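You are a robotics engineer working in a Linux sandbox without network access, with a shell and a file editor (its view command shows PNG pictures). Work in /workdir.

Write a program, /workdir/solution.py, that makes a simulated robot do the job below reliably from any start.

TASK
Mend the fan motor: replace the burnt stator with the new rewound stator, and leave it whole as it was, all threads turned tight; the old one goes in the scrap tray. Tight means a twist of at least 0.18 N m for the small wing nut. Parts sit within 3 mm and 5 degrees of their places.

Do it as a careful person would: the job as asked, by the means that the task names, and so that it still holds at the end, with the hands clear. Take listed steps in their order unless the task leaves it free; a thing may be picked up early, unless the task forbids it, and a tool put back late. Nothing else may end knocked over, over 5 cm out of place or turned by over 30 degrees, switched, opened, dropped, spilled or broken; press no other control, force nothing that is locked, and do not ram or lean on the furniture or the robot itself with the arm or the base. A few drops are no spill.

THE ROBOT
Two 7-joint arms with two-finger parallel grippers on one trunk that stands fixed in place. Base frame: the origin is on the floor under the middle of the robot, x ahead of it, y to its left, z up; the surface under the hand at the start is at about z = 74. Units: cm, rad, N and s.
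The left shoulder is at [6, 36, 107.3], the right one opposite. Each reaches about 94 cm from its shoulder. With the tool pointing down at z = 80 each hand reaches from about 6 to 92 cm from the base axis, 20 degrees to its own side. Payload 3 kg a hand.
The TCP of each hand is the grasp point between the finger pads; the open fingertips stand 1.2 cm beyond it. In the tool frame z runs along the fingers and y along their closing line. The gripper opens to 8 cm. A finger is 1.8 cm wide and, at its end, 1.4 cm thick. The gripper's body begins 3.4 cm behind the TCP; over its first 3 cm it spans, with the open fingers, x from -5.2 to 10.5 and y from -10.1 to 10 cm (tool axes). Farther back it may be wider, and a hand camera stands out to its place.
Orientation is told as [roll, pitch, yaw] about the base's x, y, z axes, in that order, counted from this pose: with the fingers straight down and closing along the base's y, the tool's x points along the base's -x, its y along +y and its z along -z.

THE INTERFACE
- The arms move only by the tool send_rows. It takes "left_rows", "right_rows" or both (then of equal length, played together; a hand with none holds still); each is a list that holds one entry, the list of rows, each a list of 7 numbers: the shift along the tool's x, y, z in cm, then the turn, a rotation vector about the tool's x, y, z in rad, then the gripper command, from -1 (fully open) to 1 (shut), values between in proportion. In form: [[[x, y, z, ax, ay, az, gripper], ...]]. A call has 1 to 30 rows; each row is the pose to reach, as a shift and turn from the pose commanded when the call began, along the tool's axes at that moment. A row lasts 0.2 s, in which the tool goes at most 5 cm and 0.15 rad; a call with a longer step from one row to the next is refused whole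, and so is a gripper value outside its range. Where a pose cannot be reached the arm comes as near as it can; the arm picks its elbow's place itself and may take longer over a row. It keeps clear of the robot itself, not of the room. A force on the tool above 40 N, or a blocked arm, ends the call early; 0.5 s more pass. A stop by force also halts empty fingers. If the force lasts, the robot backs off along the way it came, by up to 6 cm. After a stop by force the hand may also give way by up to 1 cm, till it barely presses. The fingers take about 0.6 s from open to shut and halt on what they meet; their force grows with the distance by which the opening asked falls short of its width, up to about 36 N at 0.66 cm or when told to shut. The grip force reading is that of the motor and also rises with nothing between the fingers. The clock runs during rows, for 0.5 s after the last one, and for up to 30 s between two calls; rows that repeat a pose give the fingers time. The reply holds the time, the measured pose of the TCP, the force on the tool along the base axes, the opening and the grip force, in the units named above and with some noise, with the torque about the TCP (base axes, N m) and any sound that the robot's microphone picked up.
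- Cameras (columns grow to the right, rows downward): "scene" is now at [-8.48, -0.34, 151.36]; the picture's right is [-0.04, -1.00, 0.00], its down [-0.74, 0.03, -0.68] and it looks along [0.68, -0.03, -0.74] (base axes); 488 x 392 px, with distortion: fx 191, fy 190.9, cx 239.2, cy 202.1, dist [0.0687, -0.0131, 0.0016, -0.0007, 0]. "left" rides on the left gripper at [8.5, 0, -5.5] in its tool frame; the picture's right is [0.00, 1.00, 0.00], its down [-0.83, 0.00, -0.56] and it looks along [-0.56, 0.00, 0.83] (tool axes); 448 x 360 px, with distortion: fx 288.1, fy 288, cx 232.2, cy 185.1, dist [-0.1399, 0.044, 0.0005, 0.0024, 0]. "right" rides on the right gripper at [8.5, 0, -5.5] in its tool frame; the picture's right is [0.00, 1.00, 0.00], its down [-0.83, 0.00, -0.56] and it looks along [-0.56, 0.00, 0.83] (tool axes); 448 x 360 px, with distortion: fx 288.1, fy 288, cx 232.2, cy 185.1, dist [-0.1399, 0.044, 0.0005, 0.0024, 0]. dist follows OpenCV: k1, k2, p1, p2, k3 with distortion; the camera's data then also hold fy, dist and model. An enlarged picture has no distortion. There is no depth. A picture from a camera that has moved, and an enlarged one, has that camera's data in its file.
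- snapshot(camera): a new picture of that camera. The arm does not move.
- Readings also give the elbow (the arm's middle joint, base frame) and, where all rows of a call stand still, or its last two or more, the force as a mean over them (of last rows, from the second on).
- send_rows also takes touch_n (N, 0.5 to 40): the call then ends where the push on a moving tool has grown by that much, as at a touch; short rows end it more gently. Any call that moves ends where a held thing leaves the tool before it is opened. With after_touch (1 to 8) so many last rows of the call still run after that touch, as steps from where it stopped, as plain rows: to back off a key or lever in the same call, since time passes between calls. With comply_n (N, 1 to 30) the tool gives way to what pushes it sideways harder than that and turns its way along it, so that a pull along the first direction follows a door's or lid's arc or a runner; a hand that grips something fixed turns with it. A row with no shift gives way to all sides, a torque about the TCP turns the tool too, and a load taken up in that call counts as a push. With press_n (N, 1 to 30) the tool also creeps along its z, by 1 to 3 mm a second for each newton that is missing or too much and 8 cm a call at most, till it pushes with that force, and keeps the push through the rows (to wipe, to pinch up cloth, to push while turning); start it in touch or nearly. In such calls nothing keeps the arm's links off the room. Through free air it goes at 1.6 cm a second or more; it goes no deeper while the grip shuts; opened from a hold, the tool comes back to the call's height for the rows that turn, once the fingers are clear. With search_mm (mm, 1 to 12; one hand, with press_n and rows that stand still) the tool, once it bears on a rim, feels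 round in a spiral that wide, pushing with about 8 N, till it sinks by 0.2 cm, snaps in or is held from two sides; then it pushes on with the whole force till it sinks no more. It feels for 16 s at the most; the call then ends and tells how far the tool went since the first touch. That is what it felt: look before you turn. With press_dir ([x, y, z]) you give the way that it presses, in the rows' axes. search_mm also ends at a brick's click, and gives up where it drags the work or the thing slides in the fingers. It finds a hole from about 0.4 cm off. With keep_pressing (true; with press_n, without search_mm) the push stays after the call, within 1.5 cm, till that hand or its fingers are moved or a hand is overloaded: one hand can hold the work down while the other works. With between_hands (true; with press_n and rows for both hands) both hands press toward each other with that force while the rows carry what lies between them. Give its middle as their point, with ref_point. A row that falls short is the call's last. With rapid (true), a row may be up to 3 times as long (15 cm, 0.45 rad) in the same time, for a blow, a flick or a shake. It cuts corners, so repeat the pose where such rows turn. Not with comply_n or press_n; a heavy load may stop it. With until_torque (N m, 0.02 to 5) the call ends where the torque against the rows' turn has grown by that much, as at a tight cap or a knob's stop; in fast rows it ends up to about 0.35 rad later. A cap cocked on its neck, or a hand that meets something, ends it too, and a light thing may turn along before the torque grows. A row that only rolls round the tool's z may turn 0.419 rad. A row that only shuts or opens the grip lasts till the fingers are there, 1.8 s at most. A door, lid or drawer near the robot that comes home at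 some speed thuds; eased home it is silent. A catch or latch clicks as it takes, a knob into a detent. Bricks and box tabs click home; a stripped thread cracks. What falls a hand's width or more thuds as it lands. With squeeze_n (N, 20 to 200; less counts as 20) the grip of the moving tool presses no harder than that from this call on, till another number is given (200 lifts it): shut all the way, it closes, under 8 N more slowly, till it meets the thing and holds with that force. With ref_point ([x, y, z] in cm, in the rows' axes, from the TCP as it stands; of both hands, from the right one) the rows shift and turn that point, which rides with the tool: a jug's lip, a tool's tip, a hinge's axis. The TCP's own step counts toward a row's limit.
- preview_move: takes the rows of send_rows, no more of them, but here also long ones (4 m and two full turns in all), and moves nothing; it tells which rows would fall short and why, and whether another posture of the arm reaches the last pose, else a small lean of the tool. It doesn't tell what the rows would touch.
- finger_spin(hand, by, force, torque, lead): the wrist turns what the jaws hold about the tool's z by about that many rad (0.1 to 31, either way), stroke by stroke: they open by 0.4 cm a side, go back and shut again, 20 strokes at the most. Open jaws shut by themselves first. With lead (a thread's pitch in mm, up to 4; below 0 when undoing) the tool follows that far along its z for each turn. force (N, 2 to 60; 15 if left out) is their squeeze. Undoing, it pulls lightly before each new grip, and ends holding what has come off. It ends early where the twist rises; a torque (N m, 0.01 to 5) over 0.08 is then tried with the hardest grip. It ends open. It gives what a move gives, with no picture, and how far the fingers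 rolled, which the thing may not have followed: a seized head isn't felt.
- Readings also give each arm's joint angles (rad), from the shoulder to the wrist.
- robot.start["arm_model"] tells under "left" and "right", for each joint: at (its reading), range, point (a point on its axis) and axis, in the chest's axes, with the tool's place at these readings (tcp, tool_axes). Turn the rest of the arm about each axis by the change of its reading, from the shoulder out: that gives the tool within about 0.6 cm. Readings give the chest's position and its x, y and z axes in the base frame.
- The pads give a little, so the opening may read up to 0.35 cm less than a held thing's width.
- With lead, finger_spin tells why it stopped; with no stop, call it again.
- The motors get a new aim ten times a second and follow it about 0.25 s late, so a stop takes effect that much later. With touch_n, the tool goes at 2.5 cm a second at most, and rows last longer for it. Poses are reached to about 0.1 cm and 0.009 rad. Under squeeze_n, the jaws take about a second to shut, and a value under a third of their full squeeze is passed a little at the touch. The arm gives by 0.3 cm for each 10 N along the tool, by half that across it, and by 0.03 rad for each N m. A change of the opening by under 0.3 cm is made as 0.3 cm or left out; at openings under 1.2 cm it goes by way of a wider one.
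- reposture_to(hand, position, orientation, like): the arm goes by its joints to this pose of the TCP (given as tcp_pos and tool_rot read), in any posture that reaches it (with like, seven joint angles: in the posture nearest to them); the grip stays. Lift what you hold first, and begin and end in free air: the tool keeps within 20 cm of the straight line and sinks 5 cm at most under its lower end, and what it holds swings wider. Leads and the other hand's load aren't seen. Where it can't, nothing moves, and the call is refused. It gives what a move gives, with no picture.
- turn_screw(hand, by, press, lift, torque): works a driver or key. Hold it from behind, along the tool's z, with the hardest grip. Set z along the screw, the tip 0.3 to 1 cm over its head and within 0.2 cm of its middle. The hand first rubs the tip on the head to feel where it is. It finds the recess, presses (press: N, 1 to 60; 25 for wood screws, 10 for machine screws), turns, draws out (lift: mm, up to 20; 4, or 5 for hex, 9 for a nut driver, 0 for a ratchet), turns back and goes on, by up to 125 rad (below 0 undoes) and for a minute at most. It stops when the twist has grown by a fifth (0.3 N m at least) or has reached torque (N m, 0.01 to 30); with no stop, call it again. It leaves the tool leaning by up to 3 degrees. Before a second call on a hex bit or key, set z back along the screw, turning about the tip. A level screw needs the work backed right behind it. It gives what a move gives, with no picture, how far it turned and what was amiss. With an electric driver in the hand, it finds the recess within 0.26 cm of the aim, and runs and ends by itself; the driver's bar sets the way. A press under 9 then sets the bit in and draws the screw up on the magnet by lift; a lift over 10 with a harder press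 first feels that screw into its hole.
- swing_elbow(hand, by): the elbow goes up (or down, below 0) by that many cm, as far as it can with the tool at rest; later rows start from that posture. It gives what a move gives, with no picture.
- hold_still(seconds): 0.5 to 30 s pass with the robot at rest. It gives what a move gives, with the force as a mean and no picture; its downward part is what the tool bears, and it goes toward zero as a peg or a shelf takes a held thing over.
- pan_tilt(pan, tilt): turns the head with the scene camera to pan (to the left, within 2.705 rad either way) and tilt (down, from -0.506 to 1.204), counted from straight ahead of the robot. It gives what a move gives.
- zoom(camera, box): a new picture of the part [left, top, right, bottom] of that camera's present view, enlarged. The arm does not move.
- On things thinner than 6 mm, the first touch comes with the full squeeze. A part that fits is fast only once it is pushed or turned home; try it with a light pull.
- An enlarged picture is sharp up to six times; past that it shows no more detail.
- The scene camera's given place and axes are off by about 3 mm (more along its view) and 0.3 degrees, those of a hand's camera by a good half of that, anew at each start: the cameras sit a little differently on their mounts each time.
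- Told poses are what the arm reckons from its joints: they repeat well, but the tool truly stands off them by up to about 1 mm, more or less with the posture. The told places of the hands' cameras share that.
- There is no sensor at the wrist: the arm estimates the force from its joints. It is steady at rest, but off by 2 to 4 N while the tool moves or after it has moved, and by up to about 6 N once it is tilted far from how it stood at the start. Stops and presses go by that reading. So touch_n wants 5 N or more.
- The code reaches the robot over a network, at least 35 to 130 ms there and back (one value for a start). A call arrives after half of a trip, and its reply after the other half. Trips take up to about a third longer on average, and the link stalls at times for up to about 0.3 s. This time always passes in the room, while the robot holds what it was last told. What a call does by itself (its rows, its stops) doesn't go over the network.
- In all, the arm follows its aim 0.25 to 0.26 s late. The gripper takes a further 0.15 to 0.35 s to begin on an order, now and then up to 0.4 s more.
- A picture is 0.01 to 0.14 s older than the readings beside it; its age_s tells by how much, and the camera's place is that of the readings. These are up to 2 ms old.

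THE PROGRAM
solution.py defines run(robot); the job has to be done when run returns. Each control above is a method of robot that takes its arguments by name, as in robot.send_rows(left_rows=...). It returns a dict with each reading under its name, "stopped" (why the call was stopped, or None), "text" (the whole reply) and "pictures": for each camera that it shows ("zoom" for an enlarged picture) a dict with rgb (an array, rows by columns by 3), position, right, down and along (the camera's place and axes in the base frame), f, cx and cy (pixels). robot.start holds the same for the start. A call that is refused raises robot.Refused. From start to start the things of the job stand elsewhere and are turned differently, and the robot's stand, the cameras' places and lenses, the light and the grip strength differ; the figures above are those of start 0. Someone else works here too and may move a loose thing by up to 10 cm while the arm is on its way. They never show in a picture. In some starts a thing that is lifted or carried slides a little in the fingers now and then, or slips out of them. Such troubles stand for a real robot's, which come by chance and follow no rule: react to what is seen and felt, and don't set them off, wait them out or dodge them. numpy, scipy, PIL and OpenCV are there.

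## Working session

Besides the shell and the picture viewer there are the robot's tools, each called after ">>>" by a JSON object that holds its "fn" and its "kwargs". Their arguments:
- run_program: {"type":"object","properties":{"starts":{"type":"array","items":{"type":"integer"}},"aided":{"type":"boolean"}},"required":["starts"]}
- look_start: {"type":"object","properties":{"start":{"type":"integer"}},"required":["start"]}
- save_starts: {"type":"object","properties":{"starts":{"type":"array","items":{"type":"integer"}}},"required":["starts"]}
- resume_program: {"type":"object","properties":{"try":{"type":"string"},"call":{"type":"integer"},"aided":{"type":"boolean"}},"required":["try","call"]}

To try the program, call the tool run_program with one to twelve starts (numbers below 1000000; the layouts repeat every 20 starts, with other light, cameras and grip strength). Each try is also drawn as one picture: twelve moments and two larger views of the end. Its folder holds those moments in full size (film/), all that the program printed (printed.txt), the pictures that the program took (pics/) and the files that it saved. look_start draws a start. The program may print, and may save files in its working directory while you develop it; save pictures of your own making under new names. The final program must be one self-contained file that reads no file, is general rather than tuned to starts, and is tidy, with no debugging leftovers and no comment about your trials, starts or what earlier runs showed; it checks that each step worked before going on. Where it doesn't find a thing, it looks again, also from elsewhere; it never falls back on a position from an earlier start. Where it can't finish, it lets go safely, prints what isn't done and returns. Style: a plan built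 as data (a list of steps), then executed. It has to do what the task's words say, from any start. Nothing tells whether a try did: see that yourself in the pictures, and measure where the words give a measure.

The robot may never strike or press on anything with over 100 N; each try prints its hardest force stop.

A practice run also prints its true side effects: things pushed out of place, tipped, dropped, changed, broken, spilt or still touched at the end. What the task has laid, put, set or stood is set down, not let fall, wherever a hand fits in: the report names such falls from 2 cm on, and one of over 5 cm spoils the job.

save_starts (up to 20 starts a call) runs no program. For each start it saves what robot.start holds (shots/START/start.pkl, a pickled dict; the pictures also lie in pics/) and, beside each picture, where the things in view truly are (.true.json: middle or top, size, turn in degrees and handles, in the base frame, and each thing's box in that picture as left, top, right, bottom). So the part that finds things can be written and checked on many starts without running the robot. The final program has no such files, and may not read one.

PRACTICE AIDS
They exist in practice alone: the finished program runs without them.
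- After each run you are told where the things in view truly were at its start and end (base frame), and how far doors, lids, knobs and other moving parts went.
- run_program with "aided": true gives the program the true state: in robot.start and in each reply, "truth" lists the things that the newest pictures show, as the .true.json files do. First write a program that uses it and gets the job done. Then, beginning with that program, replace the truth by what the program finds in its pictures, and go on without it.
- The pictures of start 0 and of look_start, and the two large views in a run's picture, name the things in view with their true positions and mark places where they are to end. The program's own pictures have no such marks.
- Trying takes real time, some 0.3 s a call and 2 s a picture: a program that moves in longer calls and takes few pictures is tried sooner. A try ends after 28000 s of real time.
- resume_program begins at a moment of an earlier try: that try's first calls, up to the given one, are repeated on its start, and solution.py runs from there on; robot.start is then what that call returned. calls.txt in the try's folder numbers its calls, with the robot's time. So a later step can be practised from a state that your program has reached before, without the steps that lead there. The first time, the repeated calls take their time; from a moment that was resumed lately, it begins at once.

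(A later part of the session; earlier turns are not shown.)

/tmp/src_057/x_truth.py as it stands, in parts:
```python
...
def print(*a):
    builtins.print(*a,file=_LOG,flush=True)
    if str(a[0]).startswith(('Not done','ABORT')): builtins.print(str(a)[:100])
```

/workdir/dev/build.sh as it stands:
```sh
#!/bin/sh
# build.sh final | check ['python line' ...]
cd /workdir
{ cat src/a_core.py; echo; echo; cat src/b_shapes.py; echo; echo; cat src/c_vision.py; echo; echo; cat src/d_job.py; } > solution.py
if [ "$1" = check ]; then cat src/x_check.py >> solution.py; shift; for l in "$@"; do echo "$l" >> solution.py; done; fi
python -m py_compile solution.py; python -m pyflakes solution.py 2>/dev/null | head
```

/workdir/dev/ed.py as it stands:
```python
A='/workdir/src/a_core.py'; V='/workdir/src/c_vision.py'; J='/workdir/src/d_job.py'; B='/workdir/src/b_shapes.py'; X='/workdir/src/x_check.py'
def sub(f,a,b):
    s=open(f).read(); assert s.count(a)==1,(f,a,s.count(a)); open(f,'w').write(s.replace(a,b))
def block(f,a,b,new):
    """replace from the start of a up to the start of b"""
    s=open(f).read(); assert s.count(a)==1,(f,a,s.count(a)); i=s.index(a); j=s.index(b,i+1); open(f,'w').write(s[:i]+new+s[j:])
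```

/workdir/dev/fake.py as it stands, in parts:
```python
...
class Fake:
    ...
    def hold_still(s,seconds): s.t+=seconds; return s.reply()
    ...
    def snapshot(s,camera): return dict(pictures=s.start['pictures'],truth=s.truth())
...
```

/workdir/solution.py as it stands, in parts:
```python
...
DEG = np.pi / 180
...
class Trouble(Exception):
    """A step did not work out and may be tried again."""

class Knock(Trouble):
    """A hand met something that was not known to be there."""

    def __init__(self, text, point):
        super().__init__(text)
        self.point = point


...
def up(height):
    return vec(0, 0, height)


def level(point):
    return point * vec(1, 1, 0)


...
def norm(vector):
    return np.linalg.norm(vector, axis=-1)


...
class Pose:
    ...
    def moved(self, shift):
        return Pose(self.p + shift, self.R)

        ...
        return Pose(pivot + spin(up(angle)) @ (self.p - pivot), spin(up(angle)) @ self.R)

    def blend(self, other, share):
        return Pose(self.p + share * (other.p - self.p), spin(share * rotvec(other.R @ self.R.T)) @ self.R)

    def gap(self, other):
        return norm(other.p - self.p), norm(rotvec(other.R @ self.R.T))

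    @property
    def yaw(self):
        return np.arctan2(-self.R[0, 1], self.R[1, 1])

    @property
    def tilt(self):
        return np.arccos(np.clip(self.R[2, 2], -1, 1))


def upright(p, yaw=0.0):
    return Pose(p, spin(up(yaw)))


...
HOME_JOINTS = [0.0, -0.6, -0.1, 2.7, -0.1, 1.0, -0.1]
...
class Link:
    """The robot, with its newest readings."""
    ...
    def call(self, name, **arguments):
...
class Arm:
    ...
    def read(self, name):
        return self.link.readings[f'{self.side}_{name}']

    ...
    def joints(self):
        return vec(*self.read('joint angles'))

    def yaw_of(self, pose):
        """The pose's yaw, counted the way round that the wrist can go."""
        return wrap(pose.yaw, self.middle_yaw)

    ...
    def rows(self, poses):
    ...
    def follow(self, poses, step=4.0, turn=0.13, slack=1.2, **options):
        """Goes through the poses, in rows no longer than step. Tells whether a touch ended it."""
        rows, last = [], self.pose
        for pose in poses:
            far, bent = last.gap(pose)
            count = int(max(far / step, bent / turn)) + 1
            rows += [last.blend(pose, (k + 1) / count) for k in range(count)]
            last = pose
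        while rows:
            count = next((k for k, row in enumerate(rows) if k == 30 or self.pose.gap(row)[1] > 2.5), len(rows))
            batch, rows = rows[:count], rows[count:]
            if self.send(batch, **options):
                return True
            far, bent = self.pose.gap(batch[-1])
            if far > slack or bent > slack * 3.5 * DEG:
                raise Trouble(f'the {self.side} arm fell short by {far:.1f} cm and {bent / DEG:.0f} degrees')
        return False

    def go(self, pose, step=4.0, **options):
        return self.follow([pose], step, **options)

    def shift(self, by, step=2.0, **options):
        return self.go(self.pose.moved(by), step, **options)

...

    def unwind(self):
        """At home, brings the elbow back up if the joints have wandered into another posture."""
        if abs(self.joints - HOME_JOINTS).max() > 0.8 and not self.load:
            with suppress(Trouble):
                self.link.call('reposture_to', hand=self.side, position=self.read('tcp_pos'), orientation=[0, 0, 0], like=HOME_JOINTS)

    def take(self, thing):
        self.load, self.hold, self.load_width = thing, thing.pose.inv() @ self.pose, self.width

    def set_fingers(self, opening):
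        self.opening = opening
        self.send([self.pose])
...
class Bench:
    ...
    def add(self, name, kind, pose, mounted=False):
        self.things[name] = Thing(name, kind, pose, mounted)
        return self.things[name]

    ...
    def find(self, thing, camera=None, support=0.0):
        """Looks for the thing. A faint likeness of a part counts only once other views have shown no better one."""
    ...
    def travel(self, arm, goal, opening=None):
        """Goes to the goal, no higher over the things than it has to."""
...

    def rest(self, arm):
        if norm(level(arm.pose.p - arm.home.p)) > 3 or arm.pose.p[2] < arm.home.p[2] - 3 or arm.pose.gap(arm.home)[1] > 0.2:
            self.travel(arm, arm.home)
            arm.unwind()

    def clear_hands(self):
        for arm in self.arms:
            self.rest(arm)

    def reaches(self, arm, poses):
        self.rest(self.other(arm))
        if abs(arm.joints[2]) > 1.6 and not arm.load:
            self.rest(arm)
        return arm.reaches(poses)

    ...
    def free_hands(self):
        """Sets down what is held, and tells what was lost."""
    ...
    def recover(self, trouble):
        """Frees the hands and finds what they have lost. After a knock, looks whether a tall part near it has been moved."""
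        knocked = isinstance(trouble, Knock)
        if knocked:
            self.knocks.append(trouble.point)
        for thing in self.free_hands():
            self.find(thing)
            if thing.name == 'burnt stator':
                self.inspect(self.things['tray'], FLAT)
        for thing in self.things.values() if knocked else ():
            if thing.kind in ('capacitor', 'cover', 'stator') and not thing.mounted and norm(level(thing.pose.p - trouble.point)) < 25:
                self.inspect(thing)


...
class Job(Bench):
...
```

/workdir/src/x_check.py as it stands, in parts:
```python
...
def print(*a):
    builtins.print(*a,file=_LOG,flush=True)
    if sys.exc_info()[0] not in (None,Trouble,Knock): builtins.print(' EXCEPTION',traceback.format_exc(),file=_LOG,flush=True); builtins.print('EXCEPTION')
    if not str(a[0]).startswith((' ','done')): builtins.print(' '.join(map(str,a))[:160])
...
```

View /workdir/runs/057_start117/film.png

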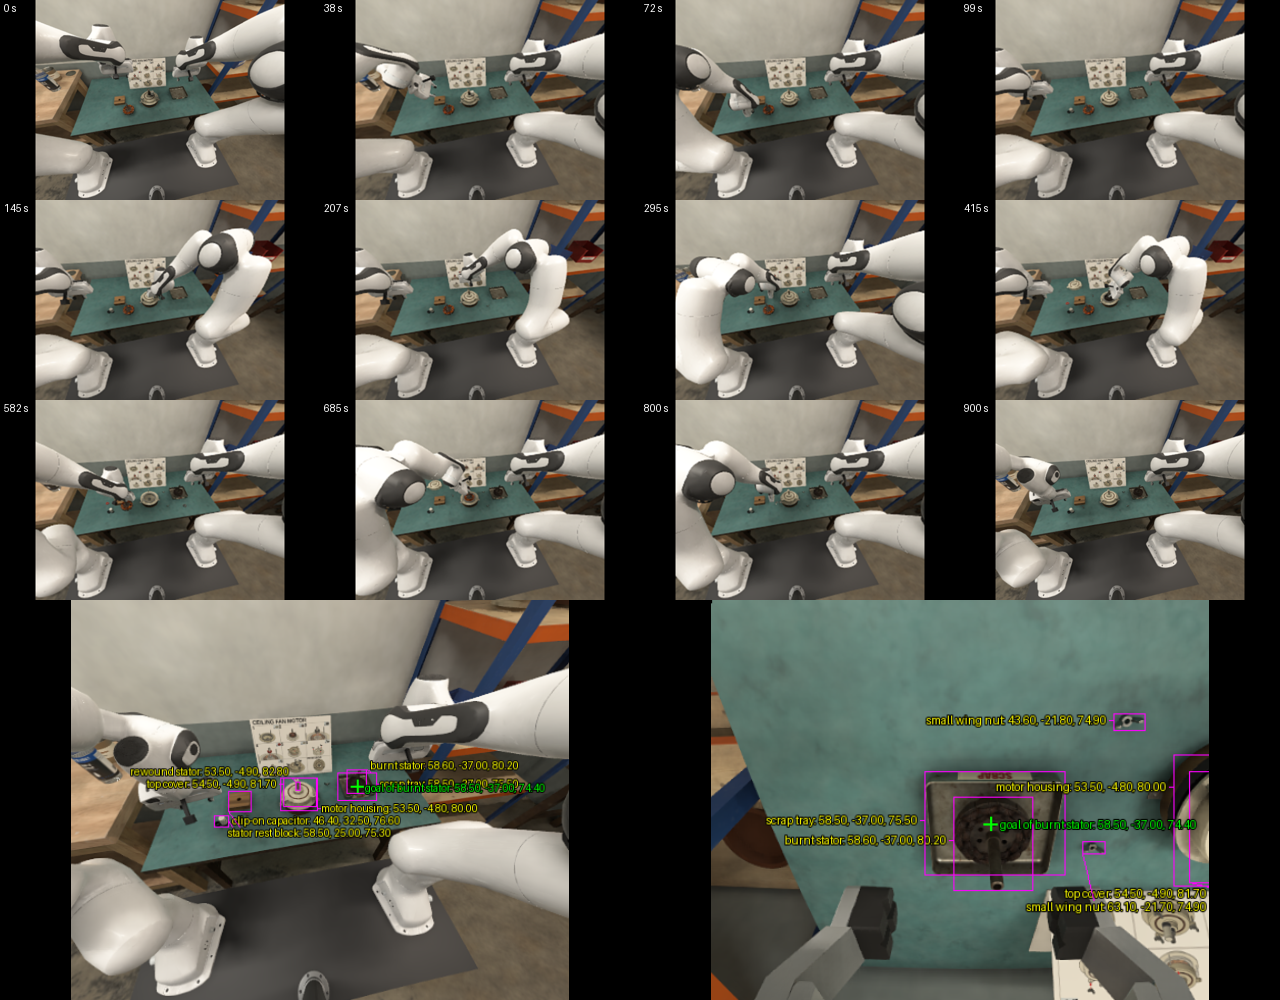

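```bash
cd /workdir; dev/build.sh final; cat >> solution.py <<'EOF'


def run(robot):
    np.set_printoptions(precision=2, suppress=True, linewidth=200)
    r = robot.hold_still(seconds=0.5)
    robot.start.update(r)
    link = Link(robot); arm = Arm(link, 'left')
    def show(tag):
        print(tag, arm.pose.p, 'yaw', round(arm.pose.yaw / DEG), 'lean', round(np.arcsin(arm.pose.R[2, 0]) / DEG), arm.joints, arm.read('elbow'))
    show('start')
    route = arm.route(arm.pose.moved(up(8)), arm.home)
    for pose in route[::6] + route[-1:]:
        try:
            arm.go(pose, 3.5)
        except Trouble as t:
            print(t, link.readings['text'][:400]); show('short'); break
        show('ok')
    print(link.call('preview_move', **arm.rows([arm.home]))['text'][:600])
    try:
        r = link.call('reposture_to', hand='left', position=[40, 40, 104], orientation=[0, 0, 0], like=HOME_JOINTS)
        print(r['text'][:300])
    except Trouble as t:
        print(t)
    show('end')
EOF
```

```text
(no output)
```

>>> {"fn": "resume_program", "kwargs": {"try": "057_start117", "call": 636}}

```text
start 117: the program ran to its end; ended at 886 s after 7 calls; force stops 0; side effects: none; picture: runs/058_start117/film.png
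truly, at the start (base frame, cm): rewound stator middle [44.5, 16.0, 79.8], turned 26.0 degrees; top cover middle [54.4, -5.0, 81.7], turned -90.0 degrees; clip-on capacitor middle [52.6, -6.5, 86.8], turned -120.0 degrees; small wing nut middle [61.5, -5.0, 83.4], turned -90.0 degrees; small wing nut middle [49.5, 1.9, 83.4], turned -90.0 degrees; small wing nut middle [49.5, -11.9, 83.4], turned -90.0 degrees; burnt stator middle [53.5, -5.0, 82.8], turned -90.0 degrees; scrap top [58.5, -37.0, 74.4], turned -90.0 degrees; scrap tray middle [58.5, -37.0, 75.5], turned -90.0 degrees; stator rest block middle [58.5, 25.0, 75.3], turned -90.0 degrees; motor housing middle [53.5, -5.0, 80.0], turned -90.0 degrees
truly, at the end (base frame, cm): rewound stator middle [53.5, -4.9, 82.8], turned 33.0 degrees; top cover middle [54.5, -4.9, 81.7], turned -90.0 degrees; clip-on capacitor middle [46.4, 32.5, 76.6], turned -91.0 degrees; small wing nut middle [63.1, -21.7, 74.9], turned 82.0 degrees; small wing nut middle [49.6, 21.5, 74.9], turned 50.0 degrees; small wing nut middle [43.6, -21.8, 74.9], turned 107.0 degrees; burnt stator middle [58.6, -37.0, 80.2], turned 177.0 degrees; scrap top [58.5, -37.0, 74.4], turned -90.0 degrees; scrap tray middle [58.5, -37.0, 75.5], turned -90.0 degrees; stator rest block middle [58.5, 25.0, 75.3], turned -90.0 degrees
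start [42.98 19.84 78.5 ] yaw 31 lean -30 [ 1.44  0.69 -0.62  2.33  2.45 -0.22 -0.96] [14.01, 11.37, 127.29]
ok [42.9  19.87 86.57] yaw 31 lean -30 [ 1.42  0.42 -0.64  2.37  2.43 -0.4  -1.1 ] [13.71, 17.9, 133.4]
ok [42.41 24.32 90.36] yaw 25 lean -23 [ 1.18  0.16 -0.55  2.46  2.45 -0.43 -1.45] [14.5, 26.69, 137.39]
ok [41.59 28.77 94.27] yaw 18 lean -17 [ 0.93 -0.01 -0.54  2.44  2.75 -0.52 -2.13] [13.4, 33.2, 139.01]
the left arm fell short by 3.7 cm and 6 degrees clock: 881.2
left_tcp_pos: [41.38, 30.61, 95.68]
left_tool_rot: [-0.002, -0.248, 0.255]
left_wrist_force: [-0.6, -0.6, -1.1]
left_ft_torque: [-0.01, -0.23, -0.03]
left_grip_width: 7.97
left_gripper_force: 0.0
left_joint angles: [0.885, -0.052, -0.595, 2.417, 2.854, -0.571, -2.372]
left_elbow: [12.91, 34.89, 139.21]
left hand out of reach, approached as far as the arm can: row 1 (row 1: joint 5, 6 
short [41.38 30.61 95.68] yaw 15 lean -14 [ 0.89 -0.05 -0.59  2.42  2.85 -0.57 -2.37] [12.91, 34.89, 139.21]
left hand would fall short: row 1 (row 1: joint 5, 6 at its end (1 is at the shoulder); short by 12.4 cm and 0.367 rad; another posture of the arm reaches the last pose)
clock: 885.9
left_tcp_pos: [40.01, 40.02, 103.97]
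left_tool_rot: [-0.005, -0.003, 0.0]
left_wrist_force: [0.1, 0.8, -2.3]
left_ft_torque: [0.07, -0.1, 0.06]
left_grip_width: 7.97
left_gripper_force: 0.0
left_joint angles: [-0.016, -0.623, -0.101, 2.744, -0.065, 1.016, -0.066]
left_elbow: [-5.8, 36.6
end [ 40.01  40.02 103.97] yaw 0 lean 0 [-0.02 -0.62 -0.1   2.74 -0.07  1.02 -0.07] [-5.8, 36.69, 137.8]
```

```bash
cd /workdir; cat > /tmp/e3.py <<'EOF'
exec(open('/workdir/dev/ed.py').read())
sub(A,"""class Knock(Trouble):
""","""class Shortfall(Trouble):
    \"\"\"An arm did not get to where it was sent.\"\"\"


class Knock(Trouble):
""")
sub(A,"raise Trouble(f'the {self.side} arm fell short","raise Shortfall(f'the {self.side} arm fell short")
sub(A,"""    def yaw_of(self, pose):
""","""    @property
    def at_home(self):
        return norm(level(self.pose.p - self.home.p)) < 3 and self.pose.p[2] > self.home.p[2] - 3 and self.pose.gap(self.home)[1] < 0.2

    @property
    def contorted(self):
        \"\"\"Whether the elbow has sunk or the wrist has flipped over.\"\"\"
        return abs(self.joints[2]) > 1.6 or abs(self.joints[4]) > 2.0

    def yaw_of(self, pose):
""")
block(A,"    def unwind(self):","    def take(self, thing):","""    def unwind(self):
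        \"\"\"Brings the arm home by its joints, high over the bench, if they have wandered into another posture.\"\"\"
        if not self.at_home:
            self.shift(up(self.home.p[2] - self.pose.p[2]), slack=np.inf)
        if abs(self.joints - HOME_JOINTS).max() > 0.8 and self.pose.p[2] > self.home.p[2] - 10 and not self.load:
            with suppress(Trouble):
                self.link.call('reposture_to', hand=self.side, position=self.home.p.tolist(), orientation=[0, 0, 0], like=HOME_JOINTS)
        if not self.at_home:
            raise Shortfall(f'the {self.side} arm does not get home')

""")
block(J,"    def rest(self, arm):","    def clear_hands(self):","""    def rest(self, arm):
        if not arm.at_home:
            with suppress(Shortfall):
                self.travel(arm, arm.home)
            arm.unwind()

""")
sub(J,"        if abs(arm.joints[2]) > 1.6 and not arm.load:","        if arm.contorted and not arm.load:")
sub(J,"""        for thing in self.free_hands():
            self.find(thing)
""","""        lost = self.free_hands()
        if isinstance(trouble, Shortfall):
            self.clear_hands()
        for thing in lost:
            self.find(thing)
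""")
sub(X,"(None,Trouble,Knock)","(None,Trouble,Knock,Shortfall)")
EOF
python /tmp/e3.py; dev/build.sh final; cat >> solution.py <<'EOF'


def run(robot):
    np.set_printoptions(precision=2, suppress=True, linewidth=200)
    robot.start.update(robot.hold_still(seconds=0.5)); robot.start['pictures']={h:robot.snapshot(camera=h)['pictures'][h] for h in('left','right','scene')}
    job = Job(robot); arm = job.arms[0]
    job.add('housing', 'housing', upright((53.5, -5, 74))); job.add('capacitor', 'capacitor', upright((46.4, 32.5, 74)))
    print(arm.pose.p, arm.joints, arm.contorted)
    job.clear_hands()
    print(arm.pose.p, arm.joints, arm.contorted)
EOF
grep -h "HOME" runs/0[45]*/log.txt | wc -l
```

```text
754
```

>>> {"fn": "resume_program", "kwargs": {"try": "057_start117", "call": 636}}

```text
start 117: the program ran to its end; ended at 890 s after 7 calls; force stops 0; side effects: none; picture: runs/059_start117/film.png
truly, at the start (base frame, cm): rewound stator middle [44.5, 16.0, 79.8], turned 26.0 degrees; top cover middle [54.4, -5.0, 81.7], turned -90.0 degrees; clip-on capacitor middle [52.6, -6.5, 86.8], turned -120.0 degrees; small wing nut middle [61.5, -5.0, 83.4], turned -90.0 degrees; small wing nut middle [49.5, 1.9, 83.4], turned -90.0 degrees; small wing nut middle [49.5, -11.9, 83.4], turned -90.0 degrees; burnt stator middle [53.5, -5.0, 82.8], turned -90.0 degrees; scrap top [58.5, -37.0, 74.4], turned -90.0 degrees; scrap tray middle [58.5, -37.0, 75.5], turned -90.0 degrees; stator rest block middle [58.5, 25.0, 75.3], turned -90.0 degrees; motor housing middle [53.5, -5.0, 80.0], turned -90.0 degrees
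truly, at the end (base frame, cm): rewound stator middle [53.5, -4.9, 82.8], turned 33.0 degrees; top cover middle [54.5, -4.9, 81.7], turned -90.0 degrees; clip-on capacitor middle [46.4, 32.5, 76.6], turned -91.0 degrees; small wing nut middle [63.1, -21.7, 74.9], turned 82.0 degrees; small wing nut middle [49.6, 21.5, 74.9], turned 50.0 degrees; small wing nut middle [43.6, -21.8, 74.9], turned 107.0 degrees; burnt stator middle [58.6, -37.0, 80.2], turned 177.0 degrees; scrap top [58.5, -37.0, 74.4], turned -90.0 degrees; scrap tray middle [58.5, -37.0, 75.5], turned -90.0 degrees; stator rest block middle [58.5, 25.0, 75.3], turned -90.0 degrees
[42.98 19.84 78.5 ] [ 1.44  0.69 -0.62  2.33  2.45 -0.22 -0.96] True
[ 39.99  40.   103.97] [-0.01 -0.62 -0.1   2.74 -0.07  1.02 -0.07] False
```

```bash
cd /workdir; python - <<'EOF'
exec(open('/workdir/dev/ed.py').read())
sub(A,"self.shift(up(self.home.p[2] - self.pose.p[2]), slack=np.inf)","self.shift(up(max(self.home.p[2] - self.pose.p[2], 0)), slack=np.inf)")
EOF
dev/build.sh check "LIMIT=3000"
```

```text
(no output)
```

>>> {"fn": "run_program", "kwargs": {"starts": [112,113,123,117], "aided": true}}

```text
start 112: the program ran to its end; ended at 1234 s after 928 calls; force stops 0; side effects: none; picture: runs/060_start112/film.png
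truly, at the start (base frame, cm): rewound stator middle [48.9, 17.4, 79.8], turned 15.0 degrees; top cover middle [54.4, 0.0, 81.7], turned -90.0 degrees; clip-on capacitor middle [52.6, -1.5, 86.8], turned -120.0 degrees; small wing nut middle [61.5, 0.0, 83.4], turned -90.0 degrees; small wing nut middle [49.5, 6.9, 83.4], turned -90.0 degrees; small wing nut middle [49.5, -6.9, 83.4], turned -90.0 degrees; burnt stator middle [53.5, 0.0, 82.8], turned -90.0 degrees; scrap top [58.5, -32.0, 74.4], turned -90.0 degrees; stator rest block middle [58.5, 30.0, 75.3], turned -90.0 degrees; motor leaflet middle [80.2, 4.1, 87.3], turned -87.0 degrees; motor housing middle [53.5, 0.0, 80.0], turned -90.0 degrees; scrap tray middle [58.5, -32.0, 75.5], turned -90.0 degrees
truly, at the end (base frame, cm): rewound stator middle [53.5, 0.1, 82.8], turned 13.0 degrees; top cover middle [54.4, 0.1, 81.7], turned -91.0 degrees; clip-on capacitor middle [52.6, -1.4, 86.8], turned -122.0 degrees; small wing nut middle [61.5, -0.1, 83.4], turned 2.0 degrees; small wing nut middle [49.6, 7.1, 83.4], turned 121.0 degrees; burnt stator middle [58.4, -32.1, 80.2], turned 174.0 degrees; scrap top [58.5, -32.0, 74.4], turned -90.0 degrees; stator rest block middle [58.5, 30.0, 75.3], turned -90.0 degrees; scrap tray middle [58.5, -32.0, 75.5], turned -90.0 degrees

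start 113: the program ran to its end; ended at 1376 s after 993 calls; force stops 0; side effects: none; picture: runs/060_start113/film.png
truly, at the start (base frame, cm): rewound stator middle [46.8, 28.0, 81.7], turned -86.0 degrees; top cover middle [54.4, 0.0, 81.7], turned -90.0 degrees; clip-on capacitor middle [52.6, -1.5, 86.8], turned -120.0 degrees; small wing nut middle [61.5, 0.0, 83.4], turned -90.0 degrees; small wing nut middle [49.5, 6.9, 83.4], turned -90.0 degrees; small wing nut middle [49.5, -6.9, 83.4], turned -90.0 degrees; burnt stator middle [53.5, 0.0, 82.8], turned -90.0 degrees; scrap top [58.5, -32.0, 74.4], turned -90.0 degrees; stator rest block middle [46.8, 28.0, 75.3], turned -86.0 degrees; motor housing middle [53.5, 0.0, 80.0], turned -90.0 degrees; scrap tray middle [58.5, -32.0, 75.5], turned -90.0 degrees; motor leaflet middle [82.7, -1.5, 87.3], turned -79.0 degrees
truly, at the end (base frame, cm): rewound stator middle [53.3, -0.3, 82.8], turned -93.0 degrees; top cover middle [54.2, -0.4, 81.7], turned -93.0 degrees; clip-on capacitor middle [52.4, -1.7, 86.7], turned -123.0 degrees; small wing nut middle [61.3, -0.7, 83.4], turned -11.0 degrees; small wing nut middle [49.7, 6.8, 83.4], turned 106.0 degrees; small wing nut middle [49.0, -7.0, 83.4], turned 47.0 degrees; burnt stator middle [58.5, -32.1, 80.2], turned -9.0 degrees; scrap top [58.5, -32.0, 74.4], turned -90.0 degrees; stator rest block middle [46.8, 28.0, 75.3], turned -86.0 degrees; scrap tray middle [58.5, -32.0, 75.5], turned -90.0 degrees

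start 123: the program ran to its end; ended at 1324 s after 957 calls; force stops 0; side effects: none; picture: runs/060_start123/film.png
truly, at the start (base frame, cm): rewound stator middle [61.0, 21.8, 81.7], turned -83.0 degrees; top cover middle [59.4, -5.0, 81.7], turned -90.0 degrees; clip-on capacitor middle [57.6, -6.5, 86.8], turned -120.0 degrees; small wing nut middle [66.5, -5.0, 83.4], turned -90.0 degrees; small wing nut middle [54.5, 1.9, 83.4], turned -90.0 degrees; small wing nut middle [54.5, -11.9, 83.4], turned -90.0 degrees; burnt stator middle [58.5, -5.0, 82.8], turned -90.0 degrees; scrap top [63.5, -37.0, 74.4], turned -90.0 degrees; motor housing middle [58.5, -5.0, 80.0], turned -90.0 degrees; stator rest block middle [61.0, 21.8, 75.3], turned -83.0 degrees; scrap tray middle [63.5, -37.0, 75.5], turned -90.0 degrees
truly, at the end (base frame, cm): rewound stator middle [58.4, -4.6, 82.8], turned -92.0 degrees; top cover middle [59.4, -4.6, 81.7], turned -91.0 degrees; clip-on capacitor middle [57.5, -6.1, 86.8], turned -121.0 degrees; small wing nut middle [66.4, -4.8, 83.4], turned -8.0 degrees; small wing nut middle [54.5, 2.4, 83.4], turned 117.0 degrees; small wing nut middle [54.3, -11.5, 83.4], turned 53.0 degrees; burnt stator middle [63.4, -37.1, 80.2], turned 147.0 degrees; scrap top [63.5, -37.0, 74.4], turned -90.0 degrees; scrap tray middle [63.5, -37.0, 75.5], turned -90.0 degrees; stator rest block middle [60.9, 21.8, 75.3], turned -83.0 degrees
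pull off bearing: the bearing slipped in the fingers
pull off bearing: the bearing slipped in the fingers

start 117: the program ran to its end; ended at 1315 s after 973 calls; force stops 0; side effects: none; picture: runs/060_start117/film.png
truly, at the start (base frame, cm): rewound stator middle [44.5, 16.0, 79.8], turned 26.0 degrees; top cover middle [54.4, -5.0, 81.7], turned -90.0 degrees; clip-on capacitor middle [52.6, -6.5, 86.8], turned -120.0 degrees; small wing nut middle [61.5, -5.0, 83.4], turned -90.0 degrees; small wing nut middle [49.5, 1.9, 83.4], turned -90.0 degrees; small wing nut middle [49.5, -11.9, 83.4], turned -90.0 degrees; burnt stator middle [53.5, -5.0, 82.8], turned -90.0 degrees; scrap top [58.5, -37.0, 74.4], turned -90.0 degrees; scrap tray middle [58.5, -37.0, 75.5], turned -90.0 degrees; stator rest block middle [58.5, 25.0, 75.3], turned -90.0 degrees; motor housing middle [53.5, -5.0, 80.0], turned -90.0 degrees
truly, at the end (base frame, cm): rewound stator middle [53.2, -4.8, 82.8], turned 28.0 degrees; top cover middle [54.1, -4.8, 81.7], turned -92.0 degrees; clip-on capacitor middle [52.3, -6.3, 86.8], turned -122.0 degrees; small wing nut middle [61.2, -5.0, 83.4], turned 1.0 degrees; small wing nut middle [49.4, 2.3, 83.4], turned 116.0 degrees; small wing nut middle [49.0, -11.6, 83.4], turned 53.0 degrees; burnt stator middle [58.5, -37.0, 80.2], turned 99.0 degrees; scrap top [58.5, -37.0, 74.4], turned -90.0 degrees; scrap tray middle [58.5, -37.0, 75.5], turned -90.0 degrees; stator rest block middle [58.5, 25.0, 75.3], turned -90.0 degrees
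fit cover: the cover slipped in the fingers
```

```bash
cd /workdir; sed -n 60,175p runs/057_start113/calls.txt | awk '{printf "%s:%s:%s  ", $1,$2,substr($4,1,4)} END{print ""}'; ls runs/057_start113/pics | head -90 | tr '\n' ' '; cat runs/057_start113/printed.txt | head -20 | cut -c1-300
```

```text
60:59.9:send  61:60.7:send  62:61.9:send  63:63.1:send  64:64.5:send  65:64.6:zoom  66:65.2:prev  67:66.0:send  68:69.0:send  69:70.3:send  70:70.4:zoom  71:71.9:send  72:73.8:send  73:75.0:send  74:76.4:send  75:76.5:zoom  76:76.7:prev  77:77.7:send  78:81.1:send  79:81.2:zoom  80:81.3:zoom  81:82.6:send  82:83.6:send  83:84.6:send  84:85.6:send  85:86.8:send  86:88.2:send  87:90.8:send  88:93.4:send  89:95.1:send  90:96.1:send  91:97.0:send  92:101.6:send  93:101.7:prev  94:107.1:send  95:107.2:zoom  96:107.4:zoom  97:108.7:send  98:109.7:send  99:110.7:send  100:111.8:send  101:113.0:send  102:113.8:send  103:114.6:send  104:115.4:send  105:116.2:send  106:117.8:send  107:120.4:send  108:123.0:send  109:125.3:send  110:126.3:send  111:126.4:prev  112:127.4:send  113:129.4:send  114:130.4:send  115:130.5:zoom  116:130.6:zoom  117:133.0:send  118:134.0:send  119:135.0:send  120:136.0:send  121:137.1:send  122:138.5:send  123:140.3:send  124:142.1:send  125:143.7:send  126:148.3:send  127:150.1:send  128:150.9:send  129:151.7:send  130:153.1:send  131:154.1:send  132:155.1:send  133:155.2:prev  134:156.0:send  135:160.4:send  136:160.4:zoom  137:160.6:zoom  138:163.2:send  139:164.2:send  140:165.3:send  141:166.4:send  142:167.6:send  143:168.4:send  144:169.2:send  145:169.9:send  146:170.8:send  147:172.5:send  148:175.1:send  149:177.7:send  150:179.3:send  151:180.3:send  152:180.4:prev  153:181.2:send  154:185.8:send  155:185.9:zoom  156:186.0:zoom  157:188.4:send  158:189.8:send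  159:196.4:send  160:203.0:send  161:207.0:send  162:207.8:send  163:209.2:send  164:209.5:zoom  165:209.6:zoom  166:211.4:send  167:213.0:send  168:213.8:send  169:214.5:send  170:215.3:send  171:216.1:send  172:217.8:send  173:219.0:send  174:219.8:send  175:219.9:zoom  
000_left.json 000_left.png 000_right.json 000_right.png 000_scene.json 000_scene.png 001_zoom.json 001_zoom.png 003_zoom.json 003_zoom.png 008_zoom.json 008_zoom.png 009_zoom.json 009_zoom.png 010_zoom.json 010_zoom.png 011_zoom.json 011_zoom.png 012_zoom.json 012_zoom.png 013_zoom.json 013_zoom.png 014_zoom.json 014_zoom.png 015_zoom.json 015_zoom.png 016_zoom.json 016_zoom.png 017_zoom.json 017_zoom.png 019_zoom.json 019_zoom.png 023_zoom.json 023_zoom.png 024_zoom.json 024_zoom.png 025_zoom.json 025_zoom.png 026_zoom.json 026_zoom.png 027_zoom.json 027_zoom.png 028_zoom.json 028_zoom.png 029_zoom.json 029_zoom.png 030_zoom.json 030_zoom.png 031_zoom.json 031_zoom.png 032_zoom.json 032_zoom.png 033_zoom.json 033_zoom.png 034_zoom.json 034_zoom.png 035_zoom.json 035_zoom.png 038_zoom.json 038_zoom.png 039_zoom.json 039_zoom.png 040_zoom.json 040_zoom.png 041_zoom.json 041_zoom.png 042_zoom.json 042_zoom.png 043_zoom.json 043_zoom.png 044_zoom.json 044_zoom.png 048_zoom.json 048_zoom.png 053_zoom.json 053_zoom.png 055_zoom.json 055_zoom.png 059_zoom.json 059_zoom.png 062_zoom.json 062_zoom.png 074_zoom.json 074_zoom.png 080_zoom.json 080_zoom.png 086_zoom.json 086_zoom.png 091_zoom.json 091_zoom.png done: prepare
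done: discover leaflet
done: survey motor
done: survey bench
done: note turn capacitor
done: take off capacitor
done: slacken second nut
done: slacken first nut
slacken third nut: the right arm stopped: stopped in row 1 (right hand): the force on the tool passed its limit at 40 N (the readings are from
done: slacken third nut
done: unscrew third nut
done: unscrew first nut
done: unscrew second nut
done: take off cover
take off thrust ring: the thrust ring slipped in the fingers
done: take off thrust ring
done: pull off bearing
done: scrap burnt stator
done: fit rewound stator
done: push on bearing
```

```bash
cd /workdir; grep -n "WRENCH\|^done" runs/060_start113/log.txt | cut -c1-260 | head -60
```

```text
5:done: 0 prepare t=8.6 calls=6
9:done: 1 discover leaflet t=8.6 calls=10
29:done: 2 survey motor t=19.2 calls=32
40:done: 3 survey bench t=47.5 calls=49
44:done: 4 note turn capacitor t=53.3 calls=52
52:done: 5 take off capacitor t=74.1 calls=71
55:   WRENCH second nut 0.33 -66:0.07 -74:0.04 -82:0.16 -90:0.05 -30:0.07 30:0.18
56:done: 6 slacken second nut t=96.4 calls=88
60:   WRENCH first nut 0.33 -66:0.24 -74:-0.03 -82:0.10 -89:0.09 -29:0.22 30:-0.01
61:done: 7 slacken first nut t=126.4 calls=108
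64:   WRENCH third nut 0.33 114:0.07 106:0.11 98:-0.08 90:0.04 123:0.08 155:0.03 31:-0.10
65:done: 8 slacken third nut t=159.0 calls=131
75:done: 9 unscrew third nut t=206.9 calls=162
85:done: 10 unscrew first nut t=257.9 calls=196
96:done: 11 unscrew second nut t=312.0 calls=230
104:done: 12 take off cover t=347.9 calls=254
113:done: 13 take off thrust ring t=382.4 calls=277
227:done: 14 pull off bearing t=567.1 calls=407
236:done: 15 scrap burnt stator t=605.9 calls=434
249:done: 16 fit rewound stator t=662.1 calls=464
274:done: 17 push on bearing t=710.4 calls=506
286:done: 18 fit thrust ring t=758.9 calls=543
287:done: 19 move clear first nut t=758.9 calls=543
288:done: 20 move clear second nut t=758.9 calls=543
289:done: 21 move clear third nut t=758.9 calls=543
290:done: 22 move clear capacitor t=758.9 calls=543
302:done: 23 fit cover t=803.0 calls=571
316:   WRENCH second nut 0.1 -22:0.07 -14:0.22 -6:0.06 2:0.16 -20:-0.02 -43:0.24 -65:0.17 -87:0.23 -109:0.13 -132:0.01 -154:0.06 13:-0.01
317:done: 24 screw on second nut t=900.1 calls=641
333:   WRENCH first nut 0.09 34:-0.07 42:0.05 50:0.20 58:0.05 36:0.18 15:0.27 -7:-0.11 -28:0.15 -50:0.18 -71:0.21 -93:0.03 69:0.18
334:done: 25 screw on first nut t=1009.5 calls=718
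349:   WRENCH third nut 0.08 88:0.07 97:-0.01 104:0.03 112:0.15 88:0.00 64:0.07 40:0.17 15:0.07 -9:0.16 -34:0.13 123:0.03
350:done: 26 screw on third nut t=1106.9 calls=787
353:   WRENCH third nut -0.13 103:0.02 110:0.15 118:0.04 127:0.05 120:0.07 115:0.07 108:0.16 102:-0.05 97:0.40 91:0.24 85:-0.01 79:0.33 73:0.13 67:0.22 61:0.38 56:0.41 49:0.61
354:done: 27 tighten third nut t=1138.1 calls=817
358:   WRENCH first nut -0.07 50:-0.06 58:0.15 66:0.20 74:0.12 69:0.20 62:0.21 57:0.17 51:0.15 45:0.13 39:0.27 33:0.29 28:0.21 22:0.33 16:0.37 10:0.55
359:done: 28 tighten first nut t=1171.0 calls=842
362:   WRENCH second nut -0.14 -8:0.11 0:0.15 8:0.19 16:0.08 10:0.25 4:0.18 -2:0.22 -8:0.19 -13:0.16 -19:0.27 -25:0.24 -31:0.26 -37:0.35 -43:0.48 -48:0.40 -54:0.36 -60:0.52 -66:0.37 -72:0.68
363:done: 29 tighten second nut t=1206.0 calls=875
366:   WRENCH second nut -0.17 -85:0.22 -76:-0.05 -68:0.03 -61:0.21 -66:0.08 -72:0.41 -78:0.56 -84:0.69
367:done: 30 tighten second nut t=1229.1 calls=896
371:   WRENCH first nut -0.15 -6:0.14 2:-0.06 10:0.24 18:0.17 12:0.09 7:0.18 1:0.19 -5:0.26 -10:0.22 -16:0.46 -22:0.61
372:done: 31 tighten first nut t=1257.8 calls=917
375:   WRENCH third nut -0.17 33:0.06 41:0.15 49:0.03 57:-0.04 51:0.01 46:0.46 40:0.53 34:0.81w0.63
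376:done: 32 tighten third nut t=1283.6 calls=937
401:done: 33 fit capacitor t=1370.0 calls=992
403:done: 34 clear hands t=1375.5 calls=993
```

```bash
cd /workdir; ls runs/057_start113/pics/*.png | sed -n 40,70p | xargs -n1 basename | tr '\n' ' '; sed -n 52,66p runs/060_start113/log.txt | cut -c1-220; grep -n "cover ok\|housing ok" runs/060_start113/log.txt | cut -c1-150
```

```text
059_zoom.png 062_zoom.png 074_zoom.png 080_zoom.png 086_zoom.png 091_zoom.png 092_zoom.png 1025_zoom.png 1026_zoom.png 1044_zoom.png 1045_zoom.png 1060_zoom.png 1061_zoom.png 1079_zoom.png 1080_zoom.png 1083_zoom.png 1085_zoom.png 1093_zoom.png 1102_zoom.png 1106_zoom.png 111_zoom.png 112_zoom.png 134_zoom.png 135_zoom.png 159_zoom.png 160_zoom.png 180_zoom.png 181_zoom.png 191_zoom.png 192_zoom.png 203_zoom.png done: 5 take off capacitor t=74.1 calls=71
   #41 78.9 l measure cover ok 0.67 p=[53.52 -0.04 79.24] yaw 0 tilt 0.2 d=[ 0.12 -0.08  0.03] 0.1s w=4.59 ERR [ 0.05 -0.03  0.04] yaw 0.0 truetilt 0
   #42 78.9 l measure nut ok 0.50 p=[49.55  6.94 82.57] yaw 90 tilt 0.1 d=[0.04 0.05 0.06] 0.2s w=4.59 ERR [0.05 0.04 0.07] yaw -0.1 truetilt 0
   WRENCH second nut 0.33 -66:0.07 -74:0.04 -82:0.16 -90:0.05 -30:0.07 30:0.18
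done: 6 slacken second nut t=96.4 calls=88
      HOME left [ 0.51 -0.74 -0.61  2.72 -0.45  1.1   0.25]
   #43 107.3 r measure cover ok 0.79 p=[53.45 -0.05 79.21] yaw -0 tilt 0.1 d=[-0.07 -0.01  0.  ] 0.1s w=4.59 ERR [-0.12 -0.06  0.  ] yaw -0.4 truetilt 0
   #44 107.3 r measure nut ok 0.47 p=[61.42  0.02 82.66] yaw -90 tilt 0.1 d=[-0.02  0.12  0.15] 0.2s w=4.59 ERR [-0.08  0.02  0.16] yaw 0.2 truetilt 0
   WRENCH first nut 0.33 -66:0.24 -74:-0.03 -82:0.10 -89:0.09 -29:0.22 30:-0.01
done: 7 slacken first nut t=126.4 calls=108
   #45 130.7 r measure cover ok 0.68 p=[53.48  0.02 79.22] yaw 0 tilt 0.1 d=[0.04 0.07 0.01] 0.1s w=4.59 ERR [0.01 0.03 0.02] yaw 0.2 truetilt 0
   #46 130.7 r measure nut ok 0.48 p=[49.47 -6.88 82.49] yaw -90 tilt 0.0 d=[-0.04  0.04 -0.02] 0.2s w=4.59 ERR [-0.03  0.02 -0.01] yaw 0.1 truetilt 0
   WRENCH third nut 0.33 114:0.07 106:0.11 98:-0.08 90:0.04 123:0.08 155:0.03 31:-0.10
done: 8 slacken third nut t=159.0 calls=131
   #47 164.3 r measure cover ok 0.73 p=[53.47  0.11 79.2 ] yaw -0 tilt 0.1 d=[-0.01  0.08 -0.  ] 0.1s w=4.62 ERR [-0.01  0.11  0.01] yaw -0.0 truetilt 0
10:   #7 8.6 s spot cover ok 0.46 p=[53.22 -0.13 79.05] yaw 14 tilt 0.5 d=[ 1.21  0.05 -0.15] 0.6s ERR [-0.27  0.12 -0.15] yaw 13.9 truetilt 0
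11:   #8 8.6 s spot cover ok 0.52 p=[53.2  -0.14 79.07] yaw 0 tilt 0.6 d=[-10.    -0.33  -0.13] 0.6s ERR [-0.26 -0.12 -0.13] yaw 0.2 truetilt 0
16:   #13 19.2 r measure cover ok 0.59 p=[53.4   0.04 79.21] yaw 0 tilt 0.1 d=[0.2  0.19 0.01] 0.2s w=7.99 ERR [-0.08  0.04  0.01] yaw 0.2 truetilt 0
53:   #41 78.9 l measure cover ok 0.67 p=[53.52 -0.04 79.24] yaw 0 tilt 0.2 d=[ 0.12 -0.08  0.03] 0.1s w=4.59 ERR [ 0.05 -0.03  0.04] yaw 0.0 truetilt
58:   #43 107.3 r measure cover ok 0.79 p=[53.45 -0.05 79.21] yaw -0 tilt 0.1 d=[-0.07 -0.01  0.  ] 0.1s w=4.59 ERR [-0.12 -0.06  0.  ] yaw -0.4 truet
62:   #45 130.7 r measure cover ok 0.68 p=[53.48  0.02 79.22] yaw 0 tilt 0.1 d=[0.04 0.07 0.01] 0.1s w=4.59 ERR [0.01 0.03 0.02] yaw 0.2 truetilt 0
66:   #47 164.3 r measure cover ok 0.73 p=[53.47  0.11 79.2 ] yaw -0 tilt 0.1 d=[-0.01  0.08 -0.  ] 0.1s w=4.62 ERR [-0.01  0.11  0.01] yaw -0.0 truet
68:   #49 188.5 r measure cover ok 0.65 p=[53.51  0.01 79.23] yaw -0 tilt 0.2 d=[ 0.04 -0.1   0.02] 0.1s w=4.62 ERR [0.04 0.02 0.03] yaw -0.2 truetilt
76:   #54 211.5 r measure cover ok 0.78 p=[53.41  0.04 79.17] yaw -0 tilt 0.2 d=[-0.1   0.03 -0.03] 0.1s w=4.62 ERR [-0.05  0.04 -0.03] yaw -0.1 truet
78:   #56 237.5 r measure cover ok 0.81 p=[53.5  -0.03 79.17] yaw 0 tilt 0.4 d=[ 0.09 -0.07 -0.03] 0.1s w=4.62 ERR [ 0.05 -0.03 -0.04] yaw 0.3 truetil
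87:   #61 267.7 l measure cover ok 0.71 p=[53.49  0.04 79.2 ] yaw 0 tilt 0.1 d=[-0.01  0.07 -0.01] 0.1s w=4.55 ERR [ 0.02  0.05 -0.01] yaw 0.4 truetil
89:   #63 291.2 l measure cover ok 0.67 p=[53.47 -0.03 79.22] yaw -0 tilt 0.1 d=[-0.02 -0.08  0.01] 0.1s w=4.62 ERR [ 0.   -0.04  0.02] yaw -0.3 truet
98:   #68 322.6 l measure cover ok 0.84 p=[53.53  0.05 79.22] yaw 0 tilt 0.4 d=[0.06 0.09 0.01] 0.2s w=6.51 ERR [0.05 0.04 0.02] yaw 0.1 truetilt 0
99:   #69 335.4 l measure cover ok 0.87 p=[53.51  0.03 86.09] yaw 0 tilt 0.2 d=[-0.02 -0.02 -0.01] 0.3s w=4.59 ERR [ 0.03  0.03 -0.  ] yaw 0.1 truetil
101:   #70 341.6 l measure cover ok 0.89 p=[68.87 34.09 75.49] yaw 0 tilt 0.2 d=[ 0.  0. -0.] 0.3s w=4.59 ERR [-0.01 -0.02 -0.01] yaw 0.0 truetilt 0
103:   #71 347.9 l measure cover ok 0.92 p=[68.86 34.18 73.97] yaw 0 tilt 0.3 d=[ 0.05  0.03 -0.04] 0.2s w=6.47 ERR [-0.02 -0.02 -0.02] yaw 0.0 trueti
114:   #76 386.9 r measure housing ok 0.76 p=[53.42  0.08 74.04] yaw 0 tilt 0.0 d=[-0.05  0.11  0.04] 0.2s w=7.96 ERR [-0.08  0.08  0.04] yaw 0.4 true
239:   #142 614.6 l measure housing ok 0.78 p=[53.56 -0.09 73.96] yaw 2 tilt 0.3 d=[ 0.14 -0.17 -0.04] 0.2s w=5.22 ERR [-0.04 -0.09 -0.04] yaw -0.2 tr
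251:   #149 670.1 l measure housing ok 0.73 p=[53.56 -0.1  74.  ] yaw 1 tilt 0.2 d=[ 0.01 -0.01 -0.01] 0.2s w=3.96 ERR [ 0.06  0.   -0.  ] yaw -0.5 tr
277:   #163 721.0 r measure housing ok 0.70 p=[53.5  -0.04 74.08] yaw 2 tilt 0.1 d=[-0.06  0.05  0.07] 0.2s w=4.0 ERR [0.   0.06 0.08] yaw -0.3 trueti
293:   #171 769.2 l measure housing ok 0.80 p=[53.57 -0.07 74.13] yaw 2 tilt 0.2 d=[ 0.07 -0.03  0.12] 0.2s w=5.22 ERR [0.07 0.03 0.13] yaw -0.4 truet
296:   #173 774.4 l measure cover ok 0.92 p=[68.83 34.16 74.  ] yaw 0 tilt 0.2 d=[-0.02 -0.02  0.03] 0.2s w=6.51 ERR [-0.05 -0.04  0.01] yaw 0.0 truet
297:   #174 778.0 l measure cover ok 0.90 p=[68.84 34.14 74.01] yaw 0 tilt 0.3 d=[ 0.   -0.01  0.  ] 0.2s w=6.51 ERR [-0.05 -0.06  0.01] yaw 0.0 truet
298:   #175 784.6 l measure cover ok 0.89 p=[68.81 34.16 77.03] yaw 0 tilt 0.3 d=[-0.01 -0.01 -0.  ] 0.3s w=4.59 ERR [-0.07 -0.05  0.04] yaw 0.0 truet
299:   #176 794.9 l measure cover ok 0.87 p=[53.46 -0.13 85.67] yaw 2 tilt 0.3 d=[-0. -0. -0.] 0.3s w=4.59 ERR [-0.02  0.01 -0.  ] yaw -0.2 truetilt 0
301:   #177 803.0 l measure cover ok 0.86 p=[53.54 -0.1  79.2 ] yaw 2 tilt 0.4 d=[ 0.06  0.06 -0.01] 0.2s w=6.47 ERR [0.06 0.02 0.01] yaw -0.3 truetil
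307:   #181 825.2 l measure cover ok 0.78 p=[53.44 -0.17 79.18] yaw 2 tilt 0.2 d=[-0.14 -0.1  -0.03] 0.1s w=3.29 ERR [-0.02 -0.05 -0.03] yaw -0.4 true
312:   #185 836.1 l measure cover ok 0.74 p=[53.45 -0.16 79.19] yaw 1 tilt 0.2 d=[ 0.01  0.02 -0.02] 0.1s w=4.62 ERR [-0.12 -0.05 -0.01] yaw -0.8 true
314:   #187 859.6 l measure cover ok 0.75 p=[53.43 -0.14 79.18] yaw 1 tilt 0.2 d=[-0.01  0.02 -0.03] 0.1s w=4.62 ERR [-0.13 -0.03 -0.03] yaw -0.9 true
323:   #192 924.9 r measure cover ok 0.82 p=[53.47 -0.2  79.23] yaw 2 tilt 0.3 d=[ 0.04 -0.06  0.03] 0.1s w=3.29 ERR [-0.09 -0.07  0.03] yaw -0.4 true
328:   #197 939.5 r measure cover ok 0.80 p=[53.48 -0.17 79.21] yaw 2 tilt 0.1 d=[0.02 0.03 0.  ] 0.1s w=4.62 ERR [-0.08 -0.03  0.01] yaw 0.2 truetilt
331:   #199 971.2 l measure cover ok 0.79 p=[53.55 -0.16 79.17] yaw 2 tilt 0.2 d=[ 0.07  0.02 -0.03] 0.1s w=4.55 ERR [-0.01 -0.02 -0.03] yaw 0.0 truet
340:   #204 1031.7 r measure cover ok 0.78 p=[53.53 -0.11 79.2 ] yaw 2 tilt 0.2 d=[-0.02  0.04 -0.  ] 0.1s w=3.29 ERR [-0.04  0.02  0.  ] yaw -0.3 tru
345:   #208 1042.7 r measure cover ok 0.78 p=[53.5  -0.12 79.21] yaw 1 tilt 0.1 d=[-0.03 -0.01  0.  ] 0.1s w=4.62 ERR [-0.07  0.01  0.01] yaw -0.5 tru
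347:   #210 1066.3 r measure cover ok 0.79 p=[53.48 -0.15 79.21] yaw 1 tilt 0.1 d=[-0.02 -0.03  0.01] 0.1s w=4.62 ERR [-0.09 -0.02  0.01] yaw 0.5 true
351:   #212 1111.2 r measure cover ok 0.67 p=[53.52 -0.08 79.22] yaw 1 tilt 0.1 d=[0.04 0.07 0.02] 0.1s w=4.62 ERR [-0.05  0.04  0.02] yaw -0.7 trueti
356:   #214 1149.0 l measure cover ok 0.85 p=[53.55 -0.15 79.18] yaw 1 tilt 0.5 d=[ 0.03 -0.07 -0.03] 0.0s w=4.62 ERR [ 0.    0.06 -0.03] yaw -0.2 tru
360:   #216 1177.0 l measure cover ok 0.70 p=[53.49 -0.24 79.2 ] yaw 1 tilt 0.1 d=[-0.06 -0.09 -0.  ] 0.1s w=4.62 ERR [-0.08 -0.02  0.  ] yaw -0.2 tru
364:   #218 1210.7 l measure cover ok 0.75 p=[53.21 -0.32 79.2 ] yaw 0 tilt 0.0 d=[-0.28 -0.08 -0.01] 0.1s w=4.55 ERR [-0.06 -0.02 -0.  ] yaw 1.0 true
369:   #220 1240.0 r measure cover ok 0.80 p=[53.15 -0.38 79.19] yaw -2 tilt 0.3 d=[-0.06 -0.07 -0.02] 0.1s w=4.55 ERR [-0.11 -0.11 -0.01] yaw 0.2 tru
373:   #222 1265.2 r measure cover ok 0.77 p=[53.27 -0.22 79.22] yaw -2 tilt 0.1 d=[0.12 0.16 0.02] 0.1s w=4.55 ERR [-0.    0.14  0.02] yaw 1.1 trueti
379:   #224 1294.2 l measure cover ok 0.83 p=[53.25 -0.33 79.18] yaw -3 tilt 0.2 d=[-0.03 -0.11 -0.02] 0.2s w=4.55 ERR [-0.02  0.02 -0.02] yaw 0.2 tru
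```

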